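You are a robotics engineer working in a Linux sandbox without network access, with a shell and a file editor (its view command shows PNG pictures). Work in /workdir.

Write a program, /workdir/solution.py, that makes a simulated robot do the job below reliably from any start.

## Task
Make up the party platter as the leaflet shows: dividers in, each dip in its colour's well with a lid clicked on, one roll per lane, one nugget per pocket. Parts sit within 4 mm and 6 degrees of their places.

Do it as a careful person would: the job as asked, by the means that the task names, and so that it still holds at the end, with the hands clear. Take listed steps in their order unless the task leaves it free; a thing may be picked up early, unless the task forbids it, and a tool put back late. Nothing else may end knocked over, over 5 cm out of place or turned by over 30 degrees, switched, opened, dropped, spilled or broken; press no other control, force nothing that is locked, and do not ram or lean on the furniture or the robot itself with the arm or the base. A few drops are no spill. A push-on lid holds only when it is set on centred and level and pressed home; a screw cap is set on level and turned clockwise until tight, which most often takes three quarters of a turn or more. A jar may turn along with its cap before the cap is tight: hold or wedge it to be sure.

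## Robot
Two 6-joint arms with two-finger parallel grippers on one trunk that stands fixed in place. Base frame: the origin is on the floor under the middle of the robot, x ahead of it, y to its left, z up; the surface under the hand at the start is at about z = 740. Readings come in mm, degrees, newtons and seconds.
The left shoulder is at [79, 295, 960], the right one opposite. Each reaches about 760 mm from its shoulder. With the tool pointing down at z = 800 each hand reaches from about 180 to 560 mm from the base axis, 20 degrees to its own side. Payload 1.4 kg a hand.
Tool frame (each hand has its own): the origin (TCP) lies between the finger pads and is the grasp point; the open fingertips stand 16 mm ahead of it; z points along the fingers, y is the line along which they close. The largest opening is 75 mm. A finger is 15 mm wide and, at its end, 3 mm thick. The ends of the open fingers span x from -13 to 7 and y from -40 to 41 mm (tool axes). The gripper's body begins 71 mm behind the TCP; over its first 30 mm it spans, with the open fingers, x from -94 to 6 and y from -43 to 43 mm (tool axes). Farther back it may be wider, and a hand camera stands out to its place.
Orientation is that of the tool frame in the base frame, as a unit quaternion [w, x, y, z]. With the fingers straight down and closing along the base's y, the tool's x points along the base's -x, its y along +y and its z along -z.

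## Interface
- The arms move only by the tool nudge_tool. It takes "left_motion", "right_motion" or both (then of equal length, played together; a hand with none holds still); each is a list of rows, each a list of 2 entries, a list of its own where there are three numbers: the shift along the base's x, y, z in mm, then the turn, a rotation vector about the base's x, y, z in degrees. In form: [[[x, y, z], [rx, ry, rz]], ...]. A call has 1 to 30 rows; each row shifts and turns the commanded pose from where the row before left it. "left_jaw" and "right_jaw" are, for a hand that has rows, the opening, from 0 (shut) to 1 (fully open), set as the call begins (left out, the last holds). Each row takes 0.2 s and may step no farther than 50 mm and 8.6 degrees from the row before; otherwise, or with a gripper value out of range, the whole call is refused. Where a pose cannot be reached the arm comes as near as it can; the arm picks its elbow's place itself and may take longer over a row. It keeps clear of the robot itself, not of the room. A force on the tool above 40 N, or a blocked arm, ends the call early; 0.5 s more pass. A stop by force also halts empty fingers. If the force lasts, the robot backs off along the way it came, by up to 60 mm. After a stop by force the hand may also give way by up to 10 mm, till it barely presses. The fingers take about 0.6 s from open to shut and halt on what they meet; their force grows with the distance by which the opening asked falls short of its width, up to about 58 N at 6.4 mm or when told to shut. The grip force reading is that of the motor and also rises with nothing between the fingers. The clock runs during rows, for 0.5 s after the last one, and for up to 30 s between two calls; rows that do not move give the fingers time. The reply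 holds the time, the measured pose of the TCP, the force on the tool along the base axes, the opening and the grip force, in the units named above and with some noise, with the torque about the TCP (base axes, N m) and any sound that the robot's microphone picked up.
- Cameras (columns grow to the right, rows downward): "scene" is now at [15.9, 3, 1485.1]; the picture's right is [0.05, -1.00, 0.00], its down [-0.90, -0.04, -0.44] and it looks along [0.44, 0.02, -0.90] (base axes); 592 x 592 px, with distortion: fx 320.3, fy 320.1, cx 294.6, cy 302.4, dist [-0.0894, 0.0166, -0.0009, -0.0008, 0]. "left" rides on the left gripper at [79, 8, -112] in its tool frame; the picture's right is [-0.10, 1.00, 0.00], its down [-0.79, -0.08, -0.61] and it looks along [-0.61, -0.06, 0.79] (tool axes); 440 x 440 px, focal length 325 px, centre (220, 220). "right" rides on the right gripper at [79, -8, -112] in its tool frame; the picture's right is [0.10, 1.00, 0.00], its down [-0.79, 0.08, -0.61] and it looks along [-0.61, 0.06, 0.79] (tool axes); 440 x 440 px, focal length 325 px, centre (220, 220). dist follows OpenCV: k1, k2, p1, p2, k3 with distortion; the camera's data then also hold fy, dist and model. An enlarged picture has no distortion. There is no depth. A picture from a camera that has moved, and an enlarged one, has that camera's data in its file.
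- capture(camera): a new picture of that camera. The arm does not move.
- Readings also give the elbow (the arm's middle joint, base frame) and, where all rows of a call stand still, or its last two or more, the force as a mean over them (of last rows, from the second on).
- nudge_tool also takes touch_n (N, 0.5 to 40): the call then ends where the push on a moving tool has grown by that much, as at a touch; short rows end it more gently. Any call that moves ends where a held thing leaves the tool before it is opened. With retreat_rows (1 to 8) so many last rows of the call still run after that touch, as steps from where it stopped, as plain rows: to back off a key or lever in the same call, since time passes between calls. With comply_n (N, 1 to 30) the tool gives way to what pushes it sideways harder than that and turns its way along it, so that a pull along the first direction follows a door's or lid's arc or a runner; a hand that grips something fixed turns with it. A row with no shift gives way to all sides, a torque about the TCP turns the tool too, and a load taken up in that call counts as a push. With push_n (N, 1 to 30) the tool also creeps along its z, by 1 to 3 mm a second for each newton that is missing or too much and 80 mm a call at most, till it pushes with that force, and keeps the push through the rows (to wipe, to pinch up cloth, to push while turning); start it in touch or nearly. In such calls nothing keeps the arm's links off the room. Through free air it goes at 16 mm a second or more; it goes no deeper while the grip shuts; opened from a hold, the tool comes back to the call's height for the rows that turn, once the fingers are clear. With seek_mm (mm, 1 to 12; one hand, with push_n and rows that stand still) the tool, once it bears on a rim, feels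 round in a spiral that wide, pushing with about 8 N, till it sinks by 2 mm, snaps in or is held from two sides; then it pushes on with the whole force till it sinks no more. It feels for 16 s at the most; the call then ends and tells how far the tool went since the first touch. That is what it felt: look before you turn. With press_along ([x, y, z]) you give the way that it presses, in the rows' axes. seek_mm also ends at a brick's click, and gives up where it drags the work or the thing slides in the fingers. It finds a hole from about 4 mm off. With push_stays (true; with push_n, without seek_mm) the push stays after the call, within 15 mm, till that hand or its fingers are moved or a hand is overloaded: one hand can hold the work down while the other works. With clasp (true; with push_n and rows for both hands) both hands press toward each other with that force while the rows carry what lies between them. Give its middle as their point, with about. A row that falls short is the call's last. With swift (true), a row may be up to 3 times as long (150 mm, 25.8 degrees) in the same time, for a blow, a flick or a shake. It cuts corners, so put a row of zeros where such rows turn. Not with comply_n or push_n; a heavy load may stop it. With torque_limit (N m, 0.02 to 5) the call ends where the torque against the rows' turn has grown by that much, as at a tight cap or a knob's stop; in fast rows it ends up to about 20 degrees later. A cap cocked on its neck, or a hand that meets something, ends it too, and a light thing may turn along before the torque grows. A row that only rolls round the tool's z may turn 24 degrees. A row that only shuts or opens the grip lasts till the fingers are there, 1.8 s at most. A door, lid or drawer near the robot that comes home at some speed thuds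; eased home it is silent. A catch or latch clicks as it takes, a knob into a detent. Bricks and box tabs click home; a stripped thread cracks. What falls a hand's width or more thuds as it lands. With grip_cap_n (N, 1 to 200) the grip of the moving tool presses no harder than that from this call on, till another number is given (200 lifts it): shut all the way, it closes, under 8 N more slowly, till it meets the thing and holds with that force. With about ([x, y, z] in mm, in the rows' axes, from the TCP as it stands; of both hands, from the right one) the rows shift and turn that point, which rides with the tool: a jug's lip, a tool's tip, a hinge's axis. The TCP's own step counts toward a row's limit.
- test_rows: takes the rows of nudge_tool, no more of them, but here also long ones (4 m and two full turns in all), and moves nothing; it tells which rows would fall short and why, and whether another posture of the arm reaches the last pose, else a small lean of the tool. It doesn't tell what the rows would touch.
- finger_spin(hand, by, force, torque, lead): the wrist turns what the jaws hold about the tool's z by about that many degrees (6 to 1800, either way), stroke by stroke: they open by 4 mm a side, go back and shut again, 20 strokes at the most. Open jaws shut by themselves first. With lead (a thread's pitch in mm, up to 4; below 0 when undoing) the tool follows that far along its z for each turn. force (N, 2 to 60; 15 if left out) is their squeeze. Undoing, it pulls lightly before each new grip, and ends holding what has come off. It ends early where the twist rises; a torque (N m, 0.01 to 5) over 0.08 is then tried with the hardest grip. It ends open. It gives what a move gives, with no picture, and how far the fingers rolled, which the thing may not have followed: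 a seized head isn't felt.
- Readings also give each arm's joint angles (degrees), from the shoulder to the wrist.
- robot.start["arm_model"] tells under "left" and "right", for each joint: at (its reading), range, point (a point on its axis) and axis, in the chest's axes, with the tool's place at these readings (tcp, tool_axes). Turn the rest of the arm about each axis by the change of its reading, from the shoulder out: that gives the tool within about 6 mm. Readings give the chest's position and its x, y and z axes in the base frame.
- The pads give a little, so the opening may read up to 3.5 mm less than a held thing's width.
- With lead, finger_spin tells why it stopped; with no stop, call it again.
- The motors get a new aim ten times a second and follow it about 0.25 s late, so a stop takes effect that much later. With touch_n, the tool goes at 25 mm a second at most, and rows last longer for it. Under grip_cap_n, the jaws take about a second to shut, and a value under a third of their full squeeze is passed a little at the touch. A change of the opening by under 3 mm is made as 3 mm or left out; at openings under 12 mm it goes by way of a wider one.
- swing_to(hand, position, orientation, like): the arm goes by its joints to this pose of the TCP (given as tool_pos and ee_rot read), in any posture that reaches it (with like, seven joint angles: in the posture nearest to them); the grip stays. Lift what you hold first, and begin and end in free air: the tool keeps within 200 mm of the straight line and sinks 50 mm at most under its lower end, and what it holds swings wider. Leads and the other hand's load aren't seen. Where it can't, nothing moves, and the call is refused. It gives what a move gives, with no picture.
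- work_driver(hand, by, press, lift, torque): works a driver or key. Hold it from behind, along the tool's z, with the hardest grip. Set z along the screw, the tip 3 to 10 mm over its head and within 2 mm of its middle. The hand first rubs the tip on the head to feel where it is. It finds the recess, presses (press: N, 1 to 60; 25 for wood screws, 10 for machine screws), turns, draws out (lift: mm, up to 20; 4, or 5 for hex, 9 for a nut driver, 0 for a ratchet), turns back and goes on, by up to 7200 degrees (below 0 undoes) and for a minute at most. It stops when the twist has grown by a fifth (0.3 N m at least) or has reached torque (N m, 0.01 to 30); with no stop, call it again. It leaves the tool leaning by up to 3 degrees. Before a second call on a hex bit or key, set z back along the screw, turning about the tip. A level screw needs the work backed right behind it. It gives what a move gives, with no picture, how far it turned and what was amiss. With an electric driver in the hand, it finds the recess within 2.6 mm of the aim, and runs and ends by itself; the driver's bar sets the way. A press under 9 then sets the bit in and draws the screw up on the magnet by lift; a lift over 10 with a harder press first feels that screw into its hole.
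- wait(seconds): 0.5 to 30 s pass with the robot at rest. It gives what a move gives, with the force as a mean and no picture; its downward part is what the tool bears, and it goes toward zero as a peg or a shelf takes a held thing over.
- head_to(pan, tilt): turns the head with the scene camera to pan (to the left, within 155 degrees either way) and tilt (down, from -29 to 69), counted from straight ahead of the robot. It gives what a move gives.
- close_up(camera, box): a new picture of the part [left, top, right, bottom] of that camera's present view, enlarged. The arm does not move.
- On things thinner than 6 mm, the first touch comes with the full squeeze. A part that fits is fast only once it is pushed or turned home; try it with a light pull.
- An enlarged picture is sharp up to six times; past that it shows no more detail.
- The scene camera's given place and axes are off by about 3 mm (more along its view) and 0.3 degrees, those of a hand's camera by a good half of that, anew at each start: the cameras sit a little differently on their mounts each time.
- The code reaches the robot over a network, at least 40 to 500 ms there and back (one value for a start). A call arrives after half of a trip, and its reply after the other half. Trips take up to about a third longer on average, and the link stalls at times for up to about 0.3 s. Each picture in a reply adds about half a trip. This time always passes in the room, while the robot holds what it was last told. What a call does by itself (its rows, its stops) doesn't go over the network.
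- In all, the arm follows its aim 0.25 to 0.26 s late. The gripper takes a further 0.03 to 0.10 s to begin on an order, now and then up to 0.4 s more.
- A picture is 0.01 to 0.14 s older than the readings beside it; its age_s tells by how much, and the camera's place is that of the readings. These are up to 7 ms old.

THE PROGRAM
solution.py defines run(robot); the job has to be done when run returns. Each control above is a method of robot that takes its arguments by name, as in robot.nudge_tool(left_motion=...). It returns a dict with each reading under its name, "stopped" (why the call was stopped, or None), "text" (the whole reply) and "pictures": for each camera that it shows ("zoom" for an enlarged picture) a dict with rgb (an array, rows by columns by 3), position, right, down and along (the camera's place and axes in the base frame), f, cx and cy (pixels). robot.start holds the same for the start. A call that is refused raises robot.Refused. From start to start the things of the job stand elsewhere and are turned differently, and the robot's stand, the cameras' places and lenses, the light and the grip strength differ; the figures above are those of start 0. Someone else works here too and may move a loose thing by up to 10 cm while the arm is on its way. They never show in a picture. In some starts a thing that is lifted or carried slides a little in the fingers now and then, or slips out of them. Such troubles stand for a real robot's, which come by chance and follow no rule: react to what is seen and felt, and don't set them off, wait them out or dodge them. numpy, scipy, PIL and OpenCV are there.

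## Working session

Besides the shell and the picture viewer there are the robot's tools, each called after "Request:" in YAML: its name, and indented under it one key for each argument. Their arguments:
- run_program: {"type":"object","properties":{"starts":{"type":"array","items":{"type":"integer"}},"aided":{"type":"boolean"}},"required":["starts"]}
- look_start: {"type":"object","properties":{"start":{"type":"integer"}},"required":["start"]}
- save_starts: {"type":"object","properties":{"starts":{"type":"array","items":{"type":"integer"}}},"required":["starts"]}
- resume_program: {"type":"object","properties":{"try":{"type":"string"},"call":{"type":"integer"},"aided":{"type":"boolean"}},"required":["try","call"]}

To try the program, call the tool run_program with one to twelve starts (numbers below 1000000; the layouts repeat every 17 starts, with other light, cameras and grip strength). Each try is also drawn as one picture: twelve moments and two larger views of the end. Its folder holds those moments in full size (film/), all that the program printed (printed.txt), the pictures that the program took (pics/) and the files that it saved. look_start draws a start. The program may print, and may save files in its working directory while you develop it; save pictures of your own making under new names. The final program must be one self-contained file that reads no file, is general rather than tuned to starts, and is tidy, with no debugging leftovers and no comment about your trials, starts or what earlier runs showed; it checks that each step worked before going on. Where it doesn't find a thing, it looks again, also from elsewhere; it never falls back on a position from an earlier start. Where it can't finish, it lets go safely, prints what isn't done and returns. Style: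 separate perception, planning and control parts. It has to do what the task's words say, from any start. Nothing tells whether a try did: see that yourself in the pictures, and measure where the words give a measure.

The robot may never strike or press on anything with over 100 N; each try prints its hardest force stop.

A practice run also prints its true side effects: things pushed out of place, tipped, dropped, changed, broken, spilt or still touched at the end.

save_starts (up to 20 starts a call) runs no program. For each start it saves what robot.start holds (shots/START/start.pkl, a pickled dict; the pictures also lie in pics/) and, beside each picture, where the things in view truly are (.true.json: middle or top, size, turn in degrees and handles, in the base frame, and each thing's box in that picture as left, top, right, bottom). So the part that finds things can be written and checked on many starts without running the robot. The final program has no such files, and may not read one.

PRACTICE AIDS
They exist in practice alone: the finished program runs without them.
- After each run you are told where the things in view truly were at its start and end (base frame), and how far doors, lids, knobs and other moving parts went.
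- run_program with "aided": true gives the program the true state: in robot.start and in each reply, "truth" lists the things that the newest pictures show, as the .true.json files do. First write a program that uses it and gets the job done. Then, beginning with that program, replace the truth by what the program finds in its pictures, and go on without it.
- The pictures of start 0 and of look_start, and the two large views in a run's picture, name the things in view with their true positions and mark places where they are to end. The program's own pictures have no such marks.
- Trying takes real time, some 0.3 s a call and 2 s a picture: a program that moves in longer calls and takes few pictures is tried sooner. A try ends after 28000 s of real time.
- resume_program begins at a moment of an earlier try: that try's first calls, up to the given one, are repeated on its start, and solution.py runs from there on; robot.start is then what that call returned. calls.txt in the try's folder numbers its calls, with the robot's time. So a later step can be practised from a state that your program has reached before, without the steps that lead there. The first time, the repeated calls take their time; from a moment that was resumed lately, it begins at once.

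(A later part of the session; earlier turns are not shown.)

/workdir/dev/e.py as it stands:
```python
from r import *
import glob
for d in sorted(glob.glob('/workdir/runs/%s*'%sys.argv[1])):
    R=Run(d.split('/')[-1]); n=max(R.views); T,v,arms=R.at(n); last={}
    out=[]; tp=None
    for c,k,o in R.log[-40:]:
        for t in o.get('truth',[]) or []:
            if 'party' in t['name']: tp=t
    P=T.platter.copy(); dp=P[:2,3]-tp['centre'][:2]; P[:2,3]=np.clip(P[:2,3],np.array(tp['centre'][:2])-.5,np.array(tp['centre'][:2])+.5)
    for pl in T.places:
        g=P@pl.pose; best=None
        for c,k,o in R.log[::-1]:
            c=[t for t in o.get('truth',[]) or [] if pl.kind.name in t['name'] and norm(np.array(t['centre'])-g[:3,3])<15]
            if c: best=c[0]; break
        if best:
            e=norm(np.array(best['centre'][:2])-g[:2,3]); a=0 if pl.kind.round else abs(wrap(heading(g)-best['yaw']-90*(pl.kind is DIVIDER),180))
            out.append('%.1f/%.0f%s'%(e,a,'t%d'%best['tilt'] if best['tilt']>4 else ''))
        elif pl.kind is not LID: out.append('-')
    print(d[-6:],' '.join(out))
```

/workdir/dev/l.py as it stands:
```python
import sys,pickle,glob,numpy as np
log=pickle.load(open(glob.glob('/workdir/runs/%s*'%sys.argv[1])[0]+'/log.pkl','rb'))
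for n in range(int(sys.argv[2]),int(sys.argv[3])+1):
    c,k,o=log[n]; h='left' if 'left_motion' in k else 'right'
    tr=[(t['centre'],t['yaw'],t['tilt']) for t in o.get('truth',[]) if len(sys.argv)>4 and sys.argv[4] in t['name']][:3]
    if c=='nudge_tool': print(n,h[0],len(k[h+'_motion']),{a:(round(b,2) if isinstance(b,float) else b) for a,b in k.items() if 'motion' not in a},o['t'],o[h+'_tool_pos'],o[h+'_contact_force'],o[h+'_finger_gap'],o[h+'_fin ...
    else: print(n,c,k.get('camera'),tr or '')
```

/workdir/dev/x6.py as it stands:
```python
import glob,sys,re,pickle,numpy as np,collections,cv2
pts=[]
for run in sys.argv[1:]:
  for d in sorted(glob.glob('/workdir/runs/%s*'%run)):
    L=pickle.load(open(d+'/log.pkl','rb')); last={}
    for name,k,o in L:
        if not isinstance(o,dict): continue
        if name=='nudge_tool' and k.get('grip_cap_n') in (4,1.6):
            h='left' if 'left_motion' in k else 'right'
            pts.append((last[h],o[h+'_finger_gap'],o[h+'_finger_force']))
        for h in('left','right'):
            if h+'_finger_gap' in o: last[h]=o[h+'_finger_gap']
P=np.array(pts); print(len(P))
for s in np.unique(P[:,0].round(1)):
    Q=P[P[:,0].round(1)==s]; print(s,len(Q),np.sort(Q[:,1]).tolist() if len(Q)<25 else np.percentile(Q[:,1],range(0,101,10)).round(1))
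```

Request:
run_program:
  starts: [52,53,54,55,56,57,58,59,60,61]
  aided: true

```text
start 52: the program ran to its end; ended at 2060 s after 981 calls; force stops 0; side effects: none; picture: runs/034_start52/film.png
truly, at the start (base frame, mm): party platter middle [409.0, -13.0, 755.0], turned -90.0 degrees; platter divider middle [445.0, -393.0, 767.0], turned -90.0 degrees; platter divider middle [445.0, -439.0, 767.0], turned -90.0 degrees; golden spring roll middle [294.0, 422.0, 760.0], turned 90.0 degrees; golden spring roll middle [342.0, 377.0, 760.0], turned -91.0 degrees; golden spring roll middle [400.0, 372.0, 760.0], turned -88.0 degrees; golden spring roll middle [458.0, 380.0, 760.0], turned -92.0 degrees; golden spring roll middle [516.0, 375.0, 760.0], turned -87.0 degrees; golden spring roll middle [595.0, 431.0, 760.0], turned 0.0 degrees; golden nugget middle [287.0, 238.0, 759.0], turned -84.0 degrees; golden nugget middle [401.0, 244.0, 759.0], turned -124.0 degrees; golden nugget middle [584.0, 375.0, 759.0], turned 2.0 degrees; golden nugget middle [461.0, 251.0, 759.0], turned -86.0 degrees; golden nugget middle [548.0, 245.0, 759.0], turned 143.0 degrees; golden nugget middle [753.0, 226.0, 751.0], turned 60.0 degrees; mustard dip cup middle [563.0, -241.0, 764.0], turned 57.0 degrees
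truly, at the end (base frame, mm): party platter middle [409.0, -13.0, 755.0], turned -90.0 degrees; platter divider middle [409.0, -55.0, 765.0], turned -90.0 degrees; platter divider middle [409.0, 29.0, 765.0], turned -90.0 degrees; golden spring roll middle [350.0, 92.0, 758.0], turned 90.0 degrees; golden spring roll middle [507.0, 94.0, 758.0], turned -91.0 degrees; golden spring roll middle [429.0, 92.0, 758.0], turned -91.0 degrees; golden spring roll middle [468.0, 91.0, 758.0], turned -89.0 degrees; golden spring roll middle [390.0, 92.0, 758.0], turned -90.0 degrees; golden spring roll middle [310.0, 92.0, 758.0], turned -91.0 degrees; golden nugget middle [488.0, -148.0, 757.0], turned -178.0 degrees; golden nugget middle [330.0, -149.0, 757.0], turned 179.0 degrees; golden nugget middle [410.0, -149.0, 757.0], turned 2.0 degrees; golden nugget middle [410.0, -92.0, 757.0], turned -2.0 degrees; golden nugget middle [488.0, -90.0, 757.0], turned -178.0 degrees; golden nugget middle [331.0, -92.0, 757.0], turned 0.0 degrees; chilli dip cup middle [331.0, -14.0, 762.0], turned -151.0 degrees
The platter is made up.

start 53: the program ran to its end; ended at 1741 s after 816 calls; force stops 0; side effects: none; picture: runs/034_start53/film.png
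truly, at the start (base frame, mm): party platter middle [350.0, 34.0, 755.0], turned -90.0 degrees; platter divider middle [345.0, -343.0, 767.0], turned -90.0 degrees; platter divider middle [345.0, -389.0, 767.0], turned -90.0 degrees; golden spring roll middle [200.0, 401.0, 760.0], turned -87.0 degrees; golden spring roll middle [258.0, 407.0, 760.0], turned -92.0 degrees; golden spring roll middle [316.0, 401.0, 760.0], turned -89.0 degrees; golden spring roll middle [374.0, 407.0, 760.0], turned -93.0 degrees; golden spring roll middle [434.0, 466.0, 760.0], turned -78.0 degrees; golden spring roll middle [494.0, 471.0, 760.0], turned -86.0 degrees; golden nugget middle [200.0, 270.0, 759.0], turned -85.0 degrees; golden nugget middle [258.0, 278.0, 759.0], turned -96.0 degrees; golden nugget middle [316.0, 270.0, 759.0], turned 92.0 degrees; golden nugget middle [374.0, 278.0, 759.0], turned -87.0 degrees; golden nugget middle [462.0, 269.0, 759.0], turned 19.0 degrees; golden nugget middle [628.0, 313.0, 751.0], turned 85.0 degrees; chilli dip cup middle [335.0, -189.0, 764.0], turned -90.0 degrees
truly, at the end (base frame, mm): party platter middle [350.0, 34.0, 755.0], turned -90.0 degrees; platter divider middle [350.0, -8.0, 765.0], turned -90.0 degrees; platter divider middle [351.0, 76.0, 765.0], turned -90.0 degrees; golden spring roll middle [251.0, 140.0, 758.0], turned -90.0 degrees; golden spring roll middle [292.0, 139.0, 758.0], turned -90.0 degrees; golden spring roll middle [448.0, 139.0, 758.0], turned -91.0 degrees; golden spring roll middle [409.0, 139.0, 758.0], turned -90.0 degrees; golden spring roll middle [369.0, 138.0, 758.0], turned -90.0 degrees; golden spring roll middle [330.0, 139.0, 758.0], turned -91.0 degrees; golden nugget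 middle [349.0, -44.0, 757.0], turned 179.0 degrees; golden nugget middle [350.0, -102.0, 757.0], turned 179.0 degrees; golden nugget middle [430.0, -44.0, 757.0], turned 179.0 degrees; golden nugget middle [272.0, -101.0, 757.0], turned -2.0 degrees; golden nugget middle [429.0, -101.0, 757.0], turned 0.0 degrees; golden nugget middle [273.0, -44.0, 757.0], turned -2.0 degrees; chilli dip cup middle [272.0, 33.0, 762.0], turned -90.0 degrees
The platter is made up.

start 54: the program ran to its end; ended at 2128 s after 1063 calls; force stops 0; side effects: none; picture: runs/034_start54/film.png
truly, at the start (base frame, mm): party platter middle [365.0, -75.0, 755.0], turned -91.0 degrees; platter divider middle [327.0, -462.0, 767.0], turned -91.0 degrees; platter divider middle [326.0, -508.0, 767.0], turned -91.0 degrees; golden spring roll middle [200.0, 301.0, 760.0], turned -87.0 degrees; golden spring roll middle [258.0, 307.0, 760.0], turned -92.0 degrees; golden spring roll middle [316.0, 301.0, 760.0], turned -89.0 degrees; golden spring roll middle [374.0, 307.0, 760.0], turned -93.0 degrees; golden spring roll middle [432.0, 301.0, 760.0], turned -88.0 degrees; golden spring roll middle [490.0, 307.0, 760.0], turned -91.0 degrees; golden nugget middle [200.0, 170.0, 759.0], turned -85.0 degrees; golden nugget middle [258.0, 178.0, 759.0], turned -96.0 degrees; golden nugget middle [316.0, 170.0, 759.0], turned 92.0 degrees; golden nugget middle [388.0, 147.0, 759.0], turned -63.0 degrees; golden nugget middle [617.0, 183.0, 751.0], turned 11.0 degrees; golden nugget middle [479.0, 198.0, 759.0], turned 156.0 degrees; chilli dip cup middle [353.0, -317.0, 764.0], turned -93.0 degrees
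truly, at the end (base frame, mm): party platter middle [365.0, -75.0, 755.0], turned -91.0 degrees; platter divider middle [364.0, -117.0, 765.0], turned -91.0 degrees; platter divider middle [366.0, -32.0, 765.0], turned -91.0 degrees; golden spring roll middle [267.0, 31.0, 758.0], turned -91.0 degrees; golden spring roll middle [426.0, 29.0, 758.0], turned -90.0 degrees; golden spring roll middle [386.0, 30.0, 758.0], turned -91.0 degrees; golden spring roll middle [346.0, 31.0, 758.0], turned -90.0 degrees; golden spring roll middle [306.0, 31.0, 758.0], turned -91.0 degrees; golden spring roll middle [464.0, 29.0, 758.0], turned -91.0 degrees; golden nugget middle [285.0, -152.0, 757.0], turned -178.0 degrees; golden nugget middle [442.0, -211.0, 757.0], turned -180.0 degrees; golden nugget middle [365.0, -211.0, 757.0], turned -1.0 degrees; golden nugget middle [286.0, -212.0, 757.0], turned -3.0 degrees; golden nugget middle [366.0, -153.0, 757.0], turned -4.0 degrees; golden nugget middle [443.0, -153.0, 757.0], turned -1.0 degrees; chilli dip cup middle [287.0, -74.0, 762.0], turned -94.0 degrees
The platter is made up.

start 55: the program ran to its end; ended at 1653 s after 784 calls; force stops 0; side effects: none; picture: runs/034_start55/film.png
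truly, at the start (base frame, mm): party platter middle [317.0, 20.0, 755.0], turned -88.0 degrees; platter divider middle [339.0, -377.0, 767.0], turned -89.0 degrees; platter divider middle [340.0, -423.0, 767.0], turned -89.0 degrees; golden spring roll middle [189.0, 436.0, 760.0], turned -85.0 degrees; golden spring roll middle [246.0, 444.0, 760.0], turned -90.0 degrees; golden spring roll middle [305.0, 440.0, 760.0], turned -87.0 degrees; golden spring roll middle [362.0, 448.0, 760.0], turned -91.0 degrees; golden spring roll middle [421.0, 443.0, 760.0], turned -86.0 degrees; golden spring roll middle [531.0, 478.0, 756.0], turned 137.0 degrees; golden nugget middle [193.0, 305.0, 759.0], turned -83.0 degrees; golden nugget middle [251.0, 315.0, 759.0], turned -94.0 degrees; golden nugget middle [309.0, 309.0, 759.0], turned 94.0 degrees; golden nugget middle [367.0, 319.0, 759.0], turned -85.0 degrees; golden nugget middle [425.0, 313.0, 759.0], turned 88.0 degrees; golden nugget middle [479.0, 354.0, 759.0], turned 97.0 degrees; chilli dip cup middle [327.0, -223.0, 764.0], turned -89.0 degrees
truly, at the end (base frame, mm): party platter middle [317.0, 20.0, 755.0], turned -88.0 degrees; platter divider middle [318.0, -22.0, 765.0], turned -88.0 degrees; platter divider middle [315.0, 62.0, 765.0], turned -88.0 degrees; golden spring roll middle [213.0, 121.0, 758.0], turned 92.0 degrees; golden spring roll middle [333.0, 127.0, 758.0], turned -88.0 degrees; golden spring roll middle [372.0, 129.0, 758.0], turned -88.0 degrees; golden spring roll middle [294.0, 125.0, 758.0], turned -88.0 degrees; golden spring roll middle [411.0, 129.0, 758.0], turned -88.0 degrees; golden spring roll middle [252.0, 123.0, 758.0], turned 92.0 degrees; golden nugget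 middle [241.0, -62.0, 757.0], turned 0.0 degrees; golden nugget middle [323.0, -117.0, 757.0], turned -177.0 degrees; golden nugget middle [398.0, -54.0, 757.0], turned -176.0 degrees; golden nugget middle [321.0, -59.0, 757.0], turned 1.0 degrees; golden nugget middle [244.0, -120.0, 757.0], turned 2.0 degrees; golden nugget middle [401.0, -112.0, 757.0], turned -176.0 degrees; chilli dip cup middle [238.0, 16.0, 762.0], turned -87.0 degrees
The platter is made up.

start 56: the program ran to its end; ended at 1654 s after 706 calls; force stops 0; side effects: none; picture: runs/034_start56/film.png
truly, at the start (base frame, mm): party platter middle [342.0, 49.0, 755.0], turned -89.0 degrees; platter divider middle [345.0, -343.0, 767.0], turned -90.0 degrees; platter divider middle [345.0, -389.0, 767.0], turned -90.0 degrees; golden spring roll middle [179.0, 472.0, 760.0], turned 108.0 degrees; golden spring roll middle [241.0, 430.0, 760.0], turned -88.0 degrees; golden spring roll middle [299.0, 428.0, 760.0], turned -85.0 degrees; golden spring roll middle [356.0, 438.0, 760.0], turned -89.0 degrees; golden spring roll middle [415.0, 435.0, 760.0], turned -84.0 degrees; golden spring roll middle [531.0, 482.0, 752.0], turned 119.0 degrees; golden nugget middle [191.0, 290.0, 759.0], turned -81.0 degrees; golden nugget middle [249.0, 302.0, 759.0], turned -92.0 degrees; golden nugget middle [307.0, 297.0, 759.0], turned 96.0 degrees; golden nugget middle [365.0, 309.0, 759.0], turned -83.0 degrees; golden nugget middle [472.0, 347.0, 759.0], turned -7.0 degrees; golden nugget middle [563.0, 337.0, 751.0], turned 159.0 degrees; chilli dip cup middle [335.0, -189.0, 764.0], turned -90.0 degrees
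truly, at the end (base frame, mm): party platter middle [342.0, 49.0, 755.0], turned -89.0 degrees; platter divider middle [341.0, 91.0, 765.0], turned -89.0 degrees; platter divider middle [342.0, 7.0, 765.0], turned -89.0 degrees; golden spring roll middle [242.0, 153.0, 758.0], turned 90.0 degrees; golden spring roll middle [321.0, 153.0, 758.0], turned -89.0 degrees; golden spring roll middle [398.0, 154.0, 758.0], turned -89.0 degrees; golden spring roll middle [359.0, 154.0, 758.0], turned -90.0 degrees; golden spring roll middle [439.0, 155.0, 758.0], turned -90.0 degrees; golden spring roll middle [281.0, 153.0, 758.0], turned 90.0 degrees; golden nugget middle [265.0, -31.0, 757.0], turned 0.0 degrees; golden nugget middle [342.0, -30.0, 757.0], turned -179.0 degrees; golden nugget middle [266.0, -89.0, 757.0], turned -179.0 degrees; golden nugget middle [346.0, -87.0, 757.0], turned 0.0 degrees; golden nugget middle [421.0, -86.0, 757.0], turned 3.0 degrees; golden nugget middle [423.0, -29.0, 757.0], turned -179.0 degrees; chilli dip cup middle [263.0, 47.0, 762.0], turned -88.0 degrees
The platter is made up.

start 57: the program ran to its end; ended at 1863 s after 773 calls; force stops 0; side effects: none; picture: runs/034_start57/film.png
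truly, at the start (base frame, mm): party platter middle [347.0, 46.0, 755.0], turned -93.0 degrees; platter divider middle [338.0, -362.0, 767.0], turned -86.0 degrees; platter divider middle [342.0, -408.0, 767.0], turned -86.0 degrees; golden spring roll middle [183.0, 421.0, 760.0], turned -85.0 degrees; golden spring roll middle [241.0, 429.0, 760.0], turned -90.0 degrees; golden spring roll middle [299.0, 424.0, 760.0], turned -87.0 degrees; golden spring roll middle [357.0, 432.0, 760.0], turned -91.0 degrees; golden spring roll middle [415.0, 428.0, 760.0], turned -86.0 degrees; golden spring roll middle [508.0, 462.0, 759.0], turned -33.0 degrees; golden nugget middle [187.0, 332.0, 759.0], turned -88.0 degrees; golden nugget middle [182.0, 269.0, 759.0], turned 169.0 degrees; golden nugget middle [301.0, 270.0, 759.0], turned 177.0 degrees; golden nugget middle [345.0, 341.0, 759.0], turned -175.0 degrees; golden nugget middle [419.0, 297.0, 759.0], turned 88.0 degrees; golden nugget middle [632.0, 261.0, 751.0], turned -89.0 degrees; chilli dip cup middle [317.0, -210.0, 764.0], turned -86.0 degrees
truly, at the end (base frame, mm): party platter middle [347.0, 46.0, 755.0], turned -93.0 degrees; platter divider middle [345.0, 4.0, 765.0], turned -93.0 degrees; platter divider middle [349.0, 88.0, 765.0], turned -93.0 degrees; golden spring roll middle [254.0, 157.0, 758.0], turned -94.0 degrees; golden spring roll middle [334.0, 153.0, 758.0], turned -93.0 degrees; golden spring roll middle [372.0, 150.0, 758.0], turned -93.0 degrees; golden spring roll middle [452.0, 147.0, 758.0], turned -94.0 degrees; golden spring roll middle [411.0, 148.0, 758.0], turned -93.0 degrees; golden spring roll middle [294.0, 155.0, 758.0], turned -93.0 degrees; golden nugget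 middle [265.0, -30.0, 757.0], turned -5.0 degrees; golden nugget middle [422.0, -36.0, 757.0], turned 179.0 degrees; golden nugget middle [340.0, -90.0, 757.0], turned 179.0 degrees; golden nugget middle [418.0, -94.0, 757.0], turned 178.0 degrees; golden nugget middle [262.0, -85.0, 757.0], turned -180.0 degrees; golden nugget middle [342.0, -32.0, 757.0], turned 0.0 degrees; chilli dip cup middle [269.0, 50.0, 762.0], turned -89.0 degrees
The platter is made up.

start 58: the program ran to its end; ended at 2185 s after 980 calls; force stops 0; side effects: none; picture: runs/034_start58/film.png
truly, at the start (base frame, mm): party platter middle [463.0, -53.0, 755.0], turned -91.0 degrees; platter divider middle [445.0, -443.0, 767.0], turned -90.0 degrees; platter divider middle [445.0, -489.0, 767.0], turned -90.0 degrees; golden spring roll middle [293.0, 340.0, 760.0], turned -88.0 degrees; golden spring roll middle [351.0, 346.0, 760.0], turned -93.0 degrees; golden spring roll middle [409.0, 339.0, 760.0], turned -90.0 degrees; golden spring roll middle [467.0, 345.0, 760.0], turned -94.0 degrees; golden spring roll middle [539.0, 376.0, 760.0], turned 96.0 degrees; golden spring roll middle [626.0, 333.0, 758.0], turned 151.0 degrees; golden nugget middle [292.0, 209.0, 759.0], turned -86.0 degrees; golden nugget middle [350.0, 217.0, 759.0], turned -97.0 degrees; golden nugget middle [408.0, 208.0, 759.0], turned 91.0 degrees; golden nugget middle [468.0, 201.0, 759.0], turned 89.0 degrees; golden nugget middle [524.0, 207.0, 759.0], turned 85.0 degrees; golden nugget middle [598.0, 230.0, 759.0], turned 11.0 degrees; chilli dip cup middle [435.0, -289.0, 764.0], turned -90.0 degrees
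truly, at the end (base frame, mm): party platter middle [461.0, -52.0, 755.0], turned -91.0 degrees; platter divider middle [462.0, -9.0, 765.0], turned -91.0 degrees; platter divider middle [461.0, -94.0, 765.0], turned -91.0 degrees; golden spring roll middle [443.0, 54.0, 758.0], turned -91.0 degrees; golden spring roll middle [561.0, 52.0, 758.0], turned -91.0 degrees; golden spring roll middle [523.0, 53.0, 758.0], turned -92.0 degrees; golden spring roll middle [481.0, 56.0, 758.0], turned -91.0 degrees; golden spring roll middle [402.0, 55.0, 758.0], turned 89.0 degrees; golden spring roll middle [364.0, 54.0, 758.0], turned 89.0 degrees; golden nugget middle [540.0, -189.0, 757.0], turned -180.0 degrees; golden nugget middle [460.0, -187.0, 757.0], turned -177.0 degrees; golden nugget middle [382.0, -187.0, 757.0], turned 180.0 degrees; golden nugget middle [540.0, -130.0, 757.0], turned -2.0 degrees; golden nugget middle [383.0, -129.0, 757.0], turned 179.0 degrees; golden nugget middle [461.0, -129.0, 757.0], turned 0.0 degrees; chilli dip cup middle [383.0, -52.0, 762.0], turned -93.0 degrees
The platter is made up.

start 59: the program ran to its end; ended at 2208 s after 1001 calls; force stops 0; side effects: party roll3 broken; picture: runs/034_start59/film.png
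truly, at the start (base frame, mm): party platter middle [400.0, 34.0, 755.0], turned -90.0 degrees; platter divider middle [395.0, -343.0, 767.0], turned -90.0 degrees; platter divider middle [395.0, -389.0, 767.0], turned -90.0 degrees; golden spring roll middle [250.0, 401.0, 760.0], turned -87.0 degrees; golden spring roll middle [308.0, 407.0, 760.0], turned -92.0 degrees; golden spring roll middle [366.0, 401.0, 760.0], turned -89.0 degrees; golden spring roll middle [375.0, 492.0, 753.0], turned 0.0 degrees; golden spring roll middle [493.0, 469.0, 760.0], turned 85.0 degrees; golden nugget middle [250.0, 270.0, 759.0], turned -85.0 degrees; golden nugget middle [308.0, 278.0, 759.0], turned -96.0 degrees; golden nugget middle [366.0, 270.0, 759.0], turned 92.0 degrees; golden nugget middle [429.0, 381.0, 759.0], turned 159.0 degrees; golden nugget middle [633.0, 299.0, 751.0], turned -97.0 degrees; golden nugget middle [562.0, 306.0, 759.0], turned 83.0 degrees; chilli dip cup middle [385.0, -189.0, 764.0], turned -90.0 degrees; mustard dip cup middle [480.0, -189.0, 764.0], turned -90.0 degrees
truly, at the end (base frame, mm): party platter middle [400.0, 34.0, 755.0], turned -90.0 degrees; platter divider middle [400.0, -8.0, 765.0], turned -90.0 degrees; platter divider middle [399.0, 76.0, 765.0], turned -90.0 degrees; golden spring roll middle [460.0, 139.0, 758.0], turned -90.0 degrees; golden spring roll middle [420.0, 139.0, 758.0], turned -91.0 degrees; golden spring roll middle [498.0, 139.0, 758.0], turned -90.0 degrees; golden spring roll middle [343.0, 140.0, 757.0], turned -93.0 degrees; golden spring roll middle [380.0, 141.0, 758.0], turned 89.0 degrees; golden spring roll middle [302.0, 138.0, 758.0], turned -91.0 degrees; golden nugget middle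 [478.0, -43.0, 757.0], turned -2.0 degrees; golden nugget middle [401.0, -103.0, 757.0], turned 180.0 degrees; golden nugget middle [400.0, -44.0, 757.0], turned 180.0 degrees; golden nugget middle [480.0, -103.0, 757.0], turned 178.0 degrees; golden nugget middle [323.0, -46.0, 757.0], turned 0.0 degrees; golden nugget middle [322.0, -102.0, 757.0], turned -1.0 degrees; chilli dip cup middle [322.0, 34.0, 762.0], turned -92.0 degrees
The platter is made up.

start 60: the program ran to its end; ended at 2133 s after 923 calls; force stops 0; side effects: none; picture: runs/034_start60/film.png
truly, at the start (base frame, mm): party platter middle [400.0, -16.0, 755.0], turned -90.0 degrees; platter divider middle [389.0, -405.0, 767.0], turned -88.0 degrees; platter divider middle [391.0, -451.0, 767.0], turned -88.0 degrees; golden spring roll middle [299.0, 443.0, 752.0], turned -1.0 degrees; golden spring roll middle [304.0, 357.0, 760.0], turned -92.0 degrees; golden spring roll middle [362.0, 351.0, 760.0], turned -89.0 degrees; golden spring roll middle [420.0, 357.0, 760.0], turned -93.0 degrees; golden spring roll middle [478.0, 351.0, 760.0], turned -88.0 degrees; golden spring roll middle [536.0, 357.0, 760.0], turned -91.0 degrees; golden nugget middle [237.0, 309.0, 759.0], turned 138.0 degrees; golden nugget middle [294.0, 236.0, 759.0], turned -1.0 degrees; golden nugget middle [362.0, 220.0, 759.0], turned 92.0 degrees; golden nugget middle [420.0, 228.0, 759.0], turned -87.0 degrees; golden nugget middle [564.0, 242.0, 759.0], turned -162.0 degrees; golden nugget middle [768.0, 246.0, 751.0], turned 137.0 degrees; chilli dip cup middle [373.0, -252.0, 764.0], turned -88.0 degrees
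truly, at the end (base frame, mm): party platter middle [400.0, -16.0, 755.0], turned -90.0 degrees; platter divider middle [400.0, -58.0, 765.0], turned -90.0 degrees; platter divider middle [399.0, 26.0, 765.0], turned -90.0 degrees; golden spring roll middle [300.0, 90.0, 758.0], turned -91.0 degrees; golden spring roll middle [419.0, 89.0, 758.0], turned -91.0 degrees; golden spring roll middle [500.0, 89.0, 758.0], turned -91.0 degrees; golden spring roll middle [341.0, 89.0, 758.0], turned -90.0 degrees; golden spring roll middle [381.0, 90.0, 758.0], turned -90.0 degrees; golden spring roll middle [460.0, 89.0, 758.0], turned -90.0 degrees; golden nugget middle [401.0, -95.0, 757.0], turned -2.0 degrees; golden nugget middle [480.0, -95.0, 757.0], turned -3.0 degrees; golden nugget middle [478.0, -152.0, 757.0], turned -4.0 degrees; golden nugget middle [323.0, -153.0, 757.0], turned -1.0 degrees; golden nugget middle [399.0, -153.0, 757.0], turned -179.0 degrees; golden nugget middle [322.0, -95.0, 757.0], turned -180.0 degrees; chilli dip cup middle [322.0, -17.0, 762.0], turned -87.0 degrees
The platter is made up.

start 61: the program ran to its end; ended at 2214 s after 927 calls; force stops 0; side effects: none; picture: runs/034_start61/film.png
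truly, at the start (base frame, mm): party platter middle [450.0, 34.0, 755.0], turned -90.0 degrees; platter divider middle [433.0, -354.0, 767.0], turned -90.0 degrees; platter divider middle [433.0, -400.0, 767.0], turned -90.0 degrees; golden spring roll middle [300.0, 401.0, 760.0], turned -87.0 degrees; golden spring roll middle [358.0, 407.0, 760.0], turned -92.0 degrees; golden spring roll middle [416.0, 401.0, 760.0], turned -89.0 degrees; golden spring roll middle [474.0, 407.0, 760.0], turned -93.0 degrees; golden spring roll middle [532.0, 401.0, 760.0], turned -88.0 degrees; golden spring roll middle [618.0, 489.0, 758.0], turned -119.0 degrees; golden nugget middle [286.0, 274.0, 759.0], turned -74.0 degrees; golden nugget middle [358.0, 278.0, 759.0], turned -96.0 degrees; golden nugget middle [416.0, 270.0, 759.0], turned 92.0 degrees; golden nugget middle [474.0, 278.0, 759.0], turned -87.0 degrees; chilli dip cup middle [423.0, -200.0, 764.0], turned -90.0 degrees; mustard dip cup middle [518.0, -199.0, 764.0], turned -90.0 degrees; plum dip cup middle [285.0, -190.0, 764.0], turned -168.0 degrees
truly, at the end (base frame, mm): party platter middle [450.0, 34.0, 755.0], turned -90.0 degrees; platter divider middle [450.0, 76.0, 765.0], turned -90.0 degrees; platter divider middle [450.0, -9.0, 765.0], turned -90.0 degrees; golden spring roll middle [469.0, 139.0, 758.0], turned -91.0 degrees; golden spring roll middle [510.0, 141.0, 758.0], turned -90.0 degrees; golden spring roll middle [549.0, 140.0, 758.0], turned -90.0 degrees; golden spring roll middle [431.0, 139.0, 758.0], turned -90.0 degrees; golden spring roll middle [390.0, 140.0, 758.0], turned -91.0 degrees; golden spring roll middle [353.0, 140.0, 758.0], turned 90.0 degrees; golden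 nugget middle [529.0, -102.0, 757.0], turned -178.0 degrees; golden nugget middle [373.0, -102.0, 757.0], turned -179.0 degrees; golden nugget middle [529.0, -43.0, 757.0], turned 179.0 degrees; golden nugget middle [452.0, -102.0, 757.0], turned -1.0 degrees; golden nugget middle [371.0, -44.0, 757.0], turned -178.0 degrees; golden nugget middle [452.0, -46.0, 757.0], turned -178.0 degrees; chilli dip cup middle [372.0, 34.0, 762.0], turned -90.0 degrees
The platter is made up.
```

```bash
cd /workdir; cd dev; python3 e.py 034; cd ..; python3 dev/x6.py 034; grep -H "SETBACK" runs/034*/out.txt | cut -c10-130; grep -A7 "MOVE . roll" runs/034_start59/out.txt | grep -v "^  down.*] $" | cut -c1-140 | head -70
```

```text
tart52 0.6/0 1.0/0 - - 0.6/0 1.2/1 1.8/1 1.2/1 1.6/0 1.0/0 0.5/1 1.7/2 1.2/2 1.2/1 1.8/2 1.4/2 0.4/0
tart53 1.3/0 0.9/0 - - 0.5/0 0.6/1 0.6/0 1.6/0 0.5/1 1.6/0 0.6/0 1.8/0 0.5/1 1.6/2 2.3/1 0.9/1 1.4/2
tart54 0.9/0 1.0/0 - - 0.5/0 1.2/0 1.4/1 0.6/0 0.5/1 1.1/0 0.9/0 0.9/1 1.1/0 1.5/2 1.1/0 1.5/3 1.6/3
tart55 0.4/0 0.5/0 - - 0.9/0 1.1/0 1.1/0 1.3/0 1.7/0 1.0/0 0.8/0 1.0/2 1.3/1 0.8/0 0.7/2 1.6/1 1.1/2
tart56 0.5/0 0.6/0 - - 0.6/0 2.2/1 2.2/0 1.3/1 2.1/0 1.1/1 1.3/1 1.4/2 1.7/1 0.5/0 2.5/0 1.4/0 0.4/1
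tart57 0.2/0 1.0/0 - - 0.4/0 1.5/1 0.4/0 0.3/0 1.5/0 0.9/0 0.4/1 0.8/1 0.7/2 1.2/3 1.7/2 0.6/3 1.8/2
tart58 1.4/0 1.1/0 - - 0.8/0 1.1/0 2.2/1 2.5/0 1.1/0 0.8/0 1.3/0 2.9/1 1.5/4 1.0/1 2.5/1 1.8/1 1.4/0
tart59 1.2/0 0.9/0 - - 0.6/0 1.0/0 0.8/0 0.5/1 1.6/1 2.0/3t5 1.5/1 1.8/2 0.9/0 0.6/1 1.5/2 0.6/0 1.7/0
tart60 0.7/0 1.0/0 - - 0.7/0 1.6/1 1.1/0 0.7/1 1.1/0 0.7/0 1.2/1 0.7/4 0.8/1 1.5/1 2.4/3 1.5/2 0.7/0
tart61 0.3/0 0.5/0 - - 0.4/0 0.7/0 1.7/0 0.8/1 1.2/0 0.7/1 1.8/0 1.5/2 2.5/1 1.5/1 2.0/1 2.9/2 0.7/2
94
34.2 1 [25.6]
34.4 2 [24.2, 25.8]
34.5 1 [24.3]
34.6 1 [26.2]
34.7 1 [24.5]
34.8 4 [24.2, 25.1, 25.2, 26.2]
35.0 8 [24.7, 25.3, 25.6, 26.2, 26.2, 26.2, 26.3, 26.4]
35.1 2 [15.6, 24.8]
35.3 2 [24.7, 26.5]
35.4 1 [26.5]
35.5 1 [25.9]
37.7 1 [26.2]
38.0 1 [22.2]
38.1 2 [22.3, 24.8]
38.2 1 [26.4]
38.4 1 [25.8]
43.4 3 [24.0, 24.1, 24.1]
43.5 3 [24.4, 24.5, 26.2]
43.6 6 [0.0, 24.4, 24.4, 24.4, 26.0, 26.0]
43.7 11 [24.4, 24.4, 24.5, 24.5, 24.5, 24.6, 25.9, 25.9, 26.0, 26.2, 26.2]
43.8 4 [19.8, 22.1, 24.6, 26.2]
43.9 6 [17.1, 22.1, 24.6, 24.7, 24.7, 26.4]
44.0 9 [24.6, 24.7, 24.7, 24.7, 24.8, 26.3, 26.4, 26.4, 26.4]
44.2 7 [24.7, 24.8, 25.8, 26.3, 26.3, 26.4, 26.4]
44.4 13 [24.8, 24.8, 25.0, 25.8, 25.8, 25.9, 25.9, 25.9, 26.0, 26.4, 26.6, 26.6, 26.6]
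44.5 2 [25.8, 26.0]
start52/out.txt:#399 SETBACK the fingers missed the lid (119, 120)
start55/out.txt:#268 SETBACK the lid is not where it was (7, 120)
start57/out.txt:#284 SETBACK the fingers missed the lid (98, 102)
start58/out.txt:#488 SETBACK the left arm was stopped: stopped in row 12 (left hand): the held thing left the tool; the c
start58/out.txt:#515 SETBACK the left arm was stopped: stopped in row 4 (left hand): the held thing left the tool; the co
start58/out.txt:#539 SETBACK the left arm was stopped: stopped in row 7 (left hand): the held thing left the tool; the co
start58/out.txt:#559 SETBACK the left arm was stopped: stopped in row 8 (left hand): the held thing left the tool; the co
start59/out.txt:#468 SETBACK the fingers missed the roll (122, 126)
start59/out.txt:#485 SETBACK the left arm was stopped: stopped in row 3 (left hand): the held thing left the tool; the co
start59/out.txt:#514 SETBACK the roll is not where it was (37, 125)
start59/out.txt:#540 SETBACK the fingers missed the roll (82, 124)
start59/out.txt:#584 SETBACK the fingers missed the roll (113, 126)
start59/out.txt:#602 SETBACK the fingers missed the roll (112, 118)
start59/out.txt:#620 SETBACK the left arm was stopped: stopped in row 13 (left hand): the held thing left the tool; the c
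start59/out.txt:#638 SETBACK the left arm was stopped: stopped in row 4 (left hand): the held thing left the tool; the co
start59/out.txt:#657 SETBACK the left arm was stopped: stopped in row 5 (left hand): the held thing left the tool; the co
start59/out.txt:#700 SETBACK the left arm was stopped: stopped in row 5 (left hand): the held thing left the tool; the co
start59/out.txt:#965 SETBACK the fingers missed the nugget (70, 71)
start61/out.txt:#688 SETBACK the left arm was stopped: out of reach (70, 72)
start61/out.txt:#703 SETBACK the left arm was stopped: out of reach (70, 72)
start61/out.txt:#717 SETBACK the left arm was stopped: out of reach (70, 72)
start61/out.txt:#838 SETBACK the fingers missed the nugget (64, 69)
#353 t773 MOVE l roll(367,399)->(499,139) c1.0 y180 t0 l0 a0 g28/44/33
  seen #355 [-2.4  2.4  0.0 -0.4  0.1 -0.3] (121, 124) ERR [-0.9  1.3 -0.4] yaw -0 tilt 0
  shut 24.4 3.3
  held #369 [-1.7  0.4  0.1 -0.2  0.1 -0.5] ('roll', 51, 53) platter (36, 40) ERR [ 1.5 -0.9  0.1] yaw 0 tilt 0
  put #379 (121, 123) [-0.5 -1.3 -0.1] [ 1.4  0.7] ERR [ 1.0 -0.9 -0.6] yaw 0 tilt 2
#379 t831 MOVE l roll(251,400)->(460,139) c1.0 y180 t0 l0 a0 g28/44/33
  seen #381 [-2.6  2.4  0.1 -1.2 -0.0 -0.3] (117, 124) ERR [-1.1  1.4 -0.3] yaw -0 tilt 0
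  shut 26.6 1.4
  held #394 [-0.7 -0.1 -0.3 -0.2 -0.5  0.5] ('roll', 62, 65) platter (45, 49) ERR [ 0.7 -0.3  0.3] yaw -1 tilt 0
  put #405 (112, 123) [ 1.0 -2.2 -0.2] [ 2.5  0.8] ERR [ 0.9 -1.7 -0.7] yaw -0 tilt 2
#405 t887 MOVE l roll(309,405)->(420,139) c0.8 y180 t0 l0 a0 g28/44/37
  seen #407 [-2.5  3.3  0.1 -1.2  0.1 -0.5] (115, 124) ERR [-1.1  2.0 -0.3] yaw -0 tilt 0
  shut 24.4 3.9
  held #419 [-1.3  1.0  0.1 -0.2  0.1 -0.7] ('roll', 52, 55) platter (59, 64) ERR [ 1.1 -0.6  0.1] yaw 0 tilt 0
  put #430 (102, 122) [-0.0 -2.5 -0.1] [ 2.5  1.7] ERR [ 0.2 -1.9 -0.6] yaw 1 tilt 2
#430 t937 MOVE l roll(493,467)->(380,139) c1.3 y0 t0 l0 a0 g28/44/33
  seen #433 [-0.3  2.2 -0.8  5.3  1.7  1.6] (116, 124) ERR [-0.0  0.2 -1.1] yaw -0 tilt 2
  shut 25.9 1.9
  held #445 [ 0.3  0.8  1.1 -0.2  0.5 -0.0] ('roll', 55, 69) platter (52, 53) ERR [-0.3 -2.3  0.4] yaw 0 tilt 5
  put #455 (116, 124) [ 2.1  0.2 -0.2] [ 2.1  1.7] ERR [-0.2 -0.1 -0.7] yaw 1 tilt 2
#455 t990 MOVE l roll(376,490)->(341,139) c2.5 y0 t0 l-6 a0 g28/43/33
  seen #458 [-3.8  2.1 -0.3  0.2  1.3  0.9] (122, 126) ERR [-2.6  0.5 -1.6] yaw -0 tilt 24
  shut 17.1 14.4
#468 SETBACK the fingers missed the roll (122, 126)
#473 survey [2, 3, 3, 6, 6]
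#473 t1028 MOVE l roll(374,486)->(341,139) c2.9 y0 t0 l-6 a0 g28/43/33
  seen #475 [-1.6  4.2  0.1  0.1 -0.1 -1.3] (80, 124) ERR [-2.1  0.5  0.6] yaw -1 tilt 1
  shut 22.1 1.0
#485 SETBACK the left arm was stopped: stopped in row 3 (left hand): the held thing left the tool; the commanded pose is now the measured on
  held #487 [-9.3 -8.1 -1.5  0.3  0.0 -1.7] ('roll', 40, 52) platter (275, 277) ERR [ 7.2 -5.4 14.6] yaw 0 tilt 1
#492 survey [2, 3, 3, 5, 6]
#494 look left [ 195.0  416.9  755.0] True
--
#511 t1118 MOVE l roll(372,490)->(341,139) c2.9 y0 t-10 l0 a2 g28/44/37
#514 SETBACK the roll is not where it was (37, 125)
#518 survey [2, 3, 3, 5, 6]
#520 look left [ 195.0  416.9  755.0] True
#522 look left [ 195.0  276.9  755.0] True
#524 look left [ 640.0  416.9  755.0] True
#526 look left [ 640.0  276.9  755.0] True
#528 look left [ 420.0  416.9  755.0] True
#528 t1169 MOVE l roll(373,490)->(341,139) c2.8 y0 t0 l-6 a0 g28/43/33
  seen #530 [-1.0  1.0  0.0  0.1  0.0 -0.0] (82, 124) ERR [-3.7  1.9  0.6] yaw -0 tilt 1
  shut 19.8 4.4
#540 SETBACK the fingers missed the roll (82, 124)
#545 survey [2, 3, 3, 6, 6]
#545 t1202 MOVE l roll(373,490)->(341,139) c2.7 y0 t0 l-6 a0 g28/43/33
  seen #547 [ 0.1  1.9  0.1  0.1  0.4 -0.1] (117, 124) ERR [-2.2 -0.6  0.5] yaw -1 tilt 5
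  shut 22.1 1.7
  held #559 [-1.1  0.1 -0.2 -0.1  0.3  0.7] ('roll', 51, 51) platter (28, 32) ERR [ 0.7 -2.4  2.5] yaw -1 tilt 5
  put #569 (104, 125) [ 1.0  1.3  0.2] [ 1.6  3.2] ERR [ 0.1 -0.2  0.7] yaw 0 tilt 5
#569 t1253 MOVE l roll(582,423)->(301,139) c6.1 y180 t0 l6 a0 g28/34/33
  seen #571 [-0.7  3.9  0.2 -2.2 -0.9 -1.0] (113, 126) ERR [-0.4  2.3 -1.3] yaw 1 tilt 30
  tips up #582 [-1.6 -0.2  1.4]
  shut 15.6 1.6
#584 SETBACK the fingers missed the roll (113, 126)
#589 survey [2, 3, 3, 6, 6]
#589 t1294 MOVE l roll(582,425)->(301,139) c8.2 y180 t0 l0 a-14 g28/44/33
  seen #591 [ 1.7  0.3  0.1 -0.2 -0.0 -0.6] (112, 118) ERR [ 2.2  0.6 -1.4] yaw -0 tilt 23
  shut 0.0 17.4
#602 SETBACK the fingers missed the roll (112, 118)
#607 survey [2, 3, 3, 6, 6]
#607 t1335 MOVE l roll(583,424)->(301,139) c8.6 y180 t-10 l0 a-17 g28/35/33
  seen #609 [ 2.1  1.8  0.3  0.3 -0.0 -0.2] (126, 129) ERR [ 1.9  0.5 -0.6] yaw -0 tilt 2
  shut 25.1 1.9
#620 SETBACK the left arm was stopped: stopped in row 13 (left hand): the held thing left the tool; the commanded pose is now the measured o
  held #622 [ 1.1 -6.0 -0.3  0.5 -0.2 -0.6] ('roll', 37, 68) platter (263, 264) 
#626 survey [2, 3, 3, 6, 6]
#626 t1376 MOVE l roll(342,141)->(341,139) c2.2 y0 t0 l0 a0 g28/38/37
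  seen #628 [ 0.7 -2.2 -0.1  2.0 -0.3 -0.2] (112, 123) ERR [ 0.9 -1.3  0.7] yaw -1 tilt 5
```

```bash
cd /workdir; for x in 1 2 4; do echo "== x$x"; sed -n '1,60p' dev/x$x.py | grep -v "^ *$" | grep -v "Planner\|tool,tips\|come_down\|hovering\|ms=\|not ms\|try:\|except" | cut -c1-200; done; ls -d runs/029* runs/030* runs/032*; python3 dev/l.py 034_start59 463 468 | cut -c1-150
```

```text
== x1
def run(robot):
    job=Job(robot); job.get_ready(); T=job.table; H=job.hands
    plans=[(ROLL,('cap',3)),(ROLL,('cap',2)),(ROLL,('cap',1)),(ROLL,('pos',24.5)),(ROLL,('cap',4)),(NUGGET,('cap',3)),(NUGGET,('cap',2))]
    used=[]
    for kind,(how,v) in plans:
        m=min(ms,key=lambda m:m.cost); used.append(m.part); arm=job.arms[m.hand]; part=m.part
            arm.set_gap(m.pick_gap)
            out=[]
            for rep in range(12):
                def go(rows,gap,**k):
                    if gap is not None: k[arm.hand+'_jaw']=gap/75
                    t=arm.reply['t']; arm.call([arm.STILL]*rows,**k)
                    return '%.1f/%.1f%s'%(arm.gap,arm.reply[arm.hand+'_finger_force'],'!' if arm.reply['stopped'] else '')
                if how=='cap': a=go(9,0,grip_cap_n=v)
                else: a=go(4,30,grip_cap_n=200)
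                b=go(6,None if how=='cap' else v)
                out.append(a+'>'+b)
                go(5,m.pick_gap+(rep%4)*0.6-0.9)
            say(kind.name,how,v,m.hand,' '.join(out))
== x2
def run(robot):
    job=Job(robot); job.get_ready(); T=job.table; H=job.hands
    plans=[(ROLL,[(30,25.2,200)]*16),(ROLL,[(36,25.2,200)]*16),(ROLL,[(28.7,25.2,200)]*16),(ROLL,[(30,25.2,4)]*16),
           (ROLL,[(30,v,200) for v in np.repeat([24,23.5,23,22.5,22,21.5,21],2)]),
           (NUGGET,[(45,0,c) for c in (2,10,2,15,2,25,2,40,2,200,2)]),(CUP,[(60,0,c) for c in (4,15,4,25,4,40,4,200,4)]),(LID,[(66,0,c) for c in (4,15,4,25,4,40,4,200,4)])]
    used=[]
    for kind,seq in plans:
        m=min(ms,key=lambda m:m.cost); used.append(m.part); arm=job.arms[m.hand]; part=m.part
            arm.set_gap(m.pick_gap)
            out=[]
            def go(rows,gap,**k):
                if gap is not None: k[arm.hand+'_jaw']=gap/75
                arm.call([arm.STILL]*rows,**k)
                return '%.1f/%.1f%s'%(arm.gap,arm.reply[arm.hand+'_finger_force'],'!' if arm.reply['stopped'] else '')
            for a,b,cap in seq:
                x=go(4,a,grip_cap_n=cap); y=go(6 if b else 9,b); 
                out.append(x.split('/')[0]+'>'+y+('>'+go(2,None) if '!' in y else ''))
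                if kind is ROLL: go(3,m.pick_gap)
            go(5,m.pick_gap)
            say(kind.name,seq[0],m.hand,' '.join(out))
== x4
def run(robot):
    job=Job(robot); job.get_ready(); T=job.table; H=job.hands
    used=[]; rng=np.random.default_rng(2); arm=job.arms['left']; sg=[1]
    def go(rows,gap,moving=False,**k):
        if gap is not None: k[arm.hand+'_jaw']=gap/75
        t=arm.reply['t']; sg[0]*=-1
        arm.call([[[0,0,0],[0,0,0.06*sg[0]]]]*rows if moving else [arm.STILL]*rows,**k)
        return '%.1f:%.1f/%.1f%s'%(arm.reply['t']-t,arm.gap,arm.reply[arm.hand+'_finger_force'],'!' if arm.reply['stopped'] else '')
    for cap in (1,4,7,200):
        for n in (1,2,3):
            go(4,75,grip_cap_n=200); say('free',cap,n,go(n,0,True,grip_cap_n=cap),go(1,None,True),go(1,None,True),go(1,None,True))
    for k in range(5):
        m=min(ms,key=lambda m:m.cost); used.append(m.part); arm=job.arms[m.hand]; part=m.part
            arm.set_gap(m.pick_gap)
            out=[]
            if k<3:
                a=(26.6,26.1,25.6)[k]
                for rep in range(70):
                    go(2,rng.uniform(31,40),grip_cap_n=200); out.append(go(6,a).split(':')[1])
                say('pos',a,' '.join(out))
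            else:
                for rep in range(15):
                    go(2,36,grip_cap_n=200)
                    say('course',k,go(1+rep%3,(24.5,0)[k-3],True,grip_cap_n=(200,2)[k-3]),go(1,None,True),go(1,None,True),go(1,None,True))
            go(5,m.pick_gap)
runs/029_start24
runs/029_start35
runs/029_start36
runs/029_start44
runs/030_start24
runs/030_start35
runs/030_start44
runs/032_start24
runs/032_start35
463 l 7 {} 1009.8 [370.4, 505.7, 779.0] [0.6, 1.4, 0.9] 43.9 0.1   
464 l 4 {} 1011.3 [370.8, 505.3, 775.7] [0.3, 0.2, 1.1] 43.9 0.0   
465 l 4 {} 1012.8 [370.4, 504.5, 772.0] [-0.4, -0.2, 0.4] 43.9 0.0   
466 l 4 {} 1014.3 [369.9, 503.0, 767.0] [-1.8, 0.2, 0.6] 43.9 0.1   
467 l 9 {'grip_cap_n': 1.6, 'left_jaw': 0.0} 1018.5 [370.6, 504.3, 766.4] [-1.2, -1.1, 1.7] 17.1 14.4   
468 l 6 {'left_jaw': 0.58} 1020.5 [371.8, 503.8, 766.6] [0.3, -0.1, 0.3] 43.9 0.1   
```

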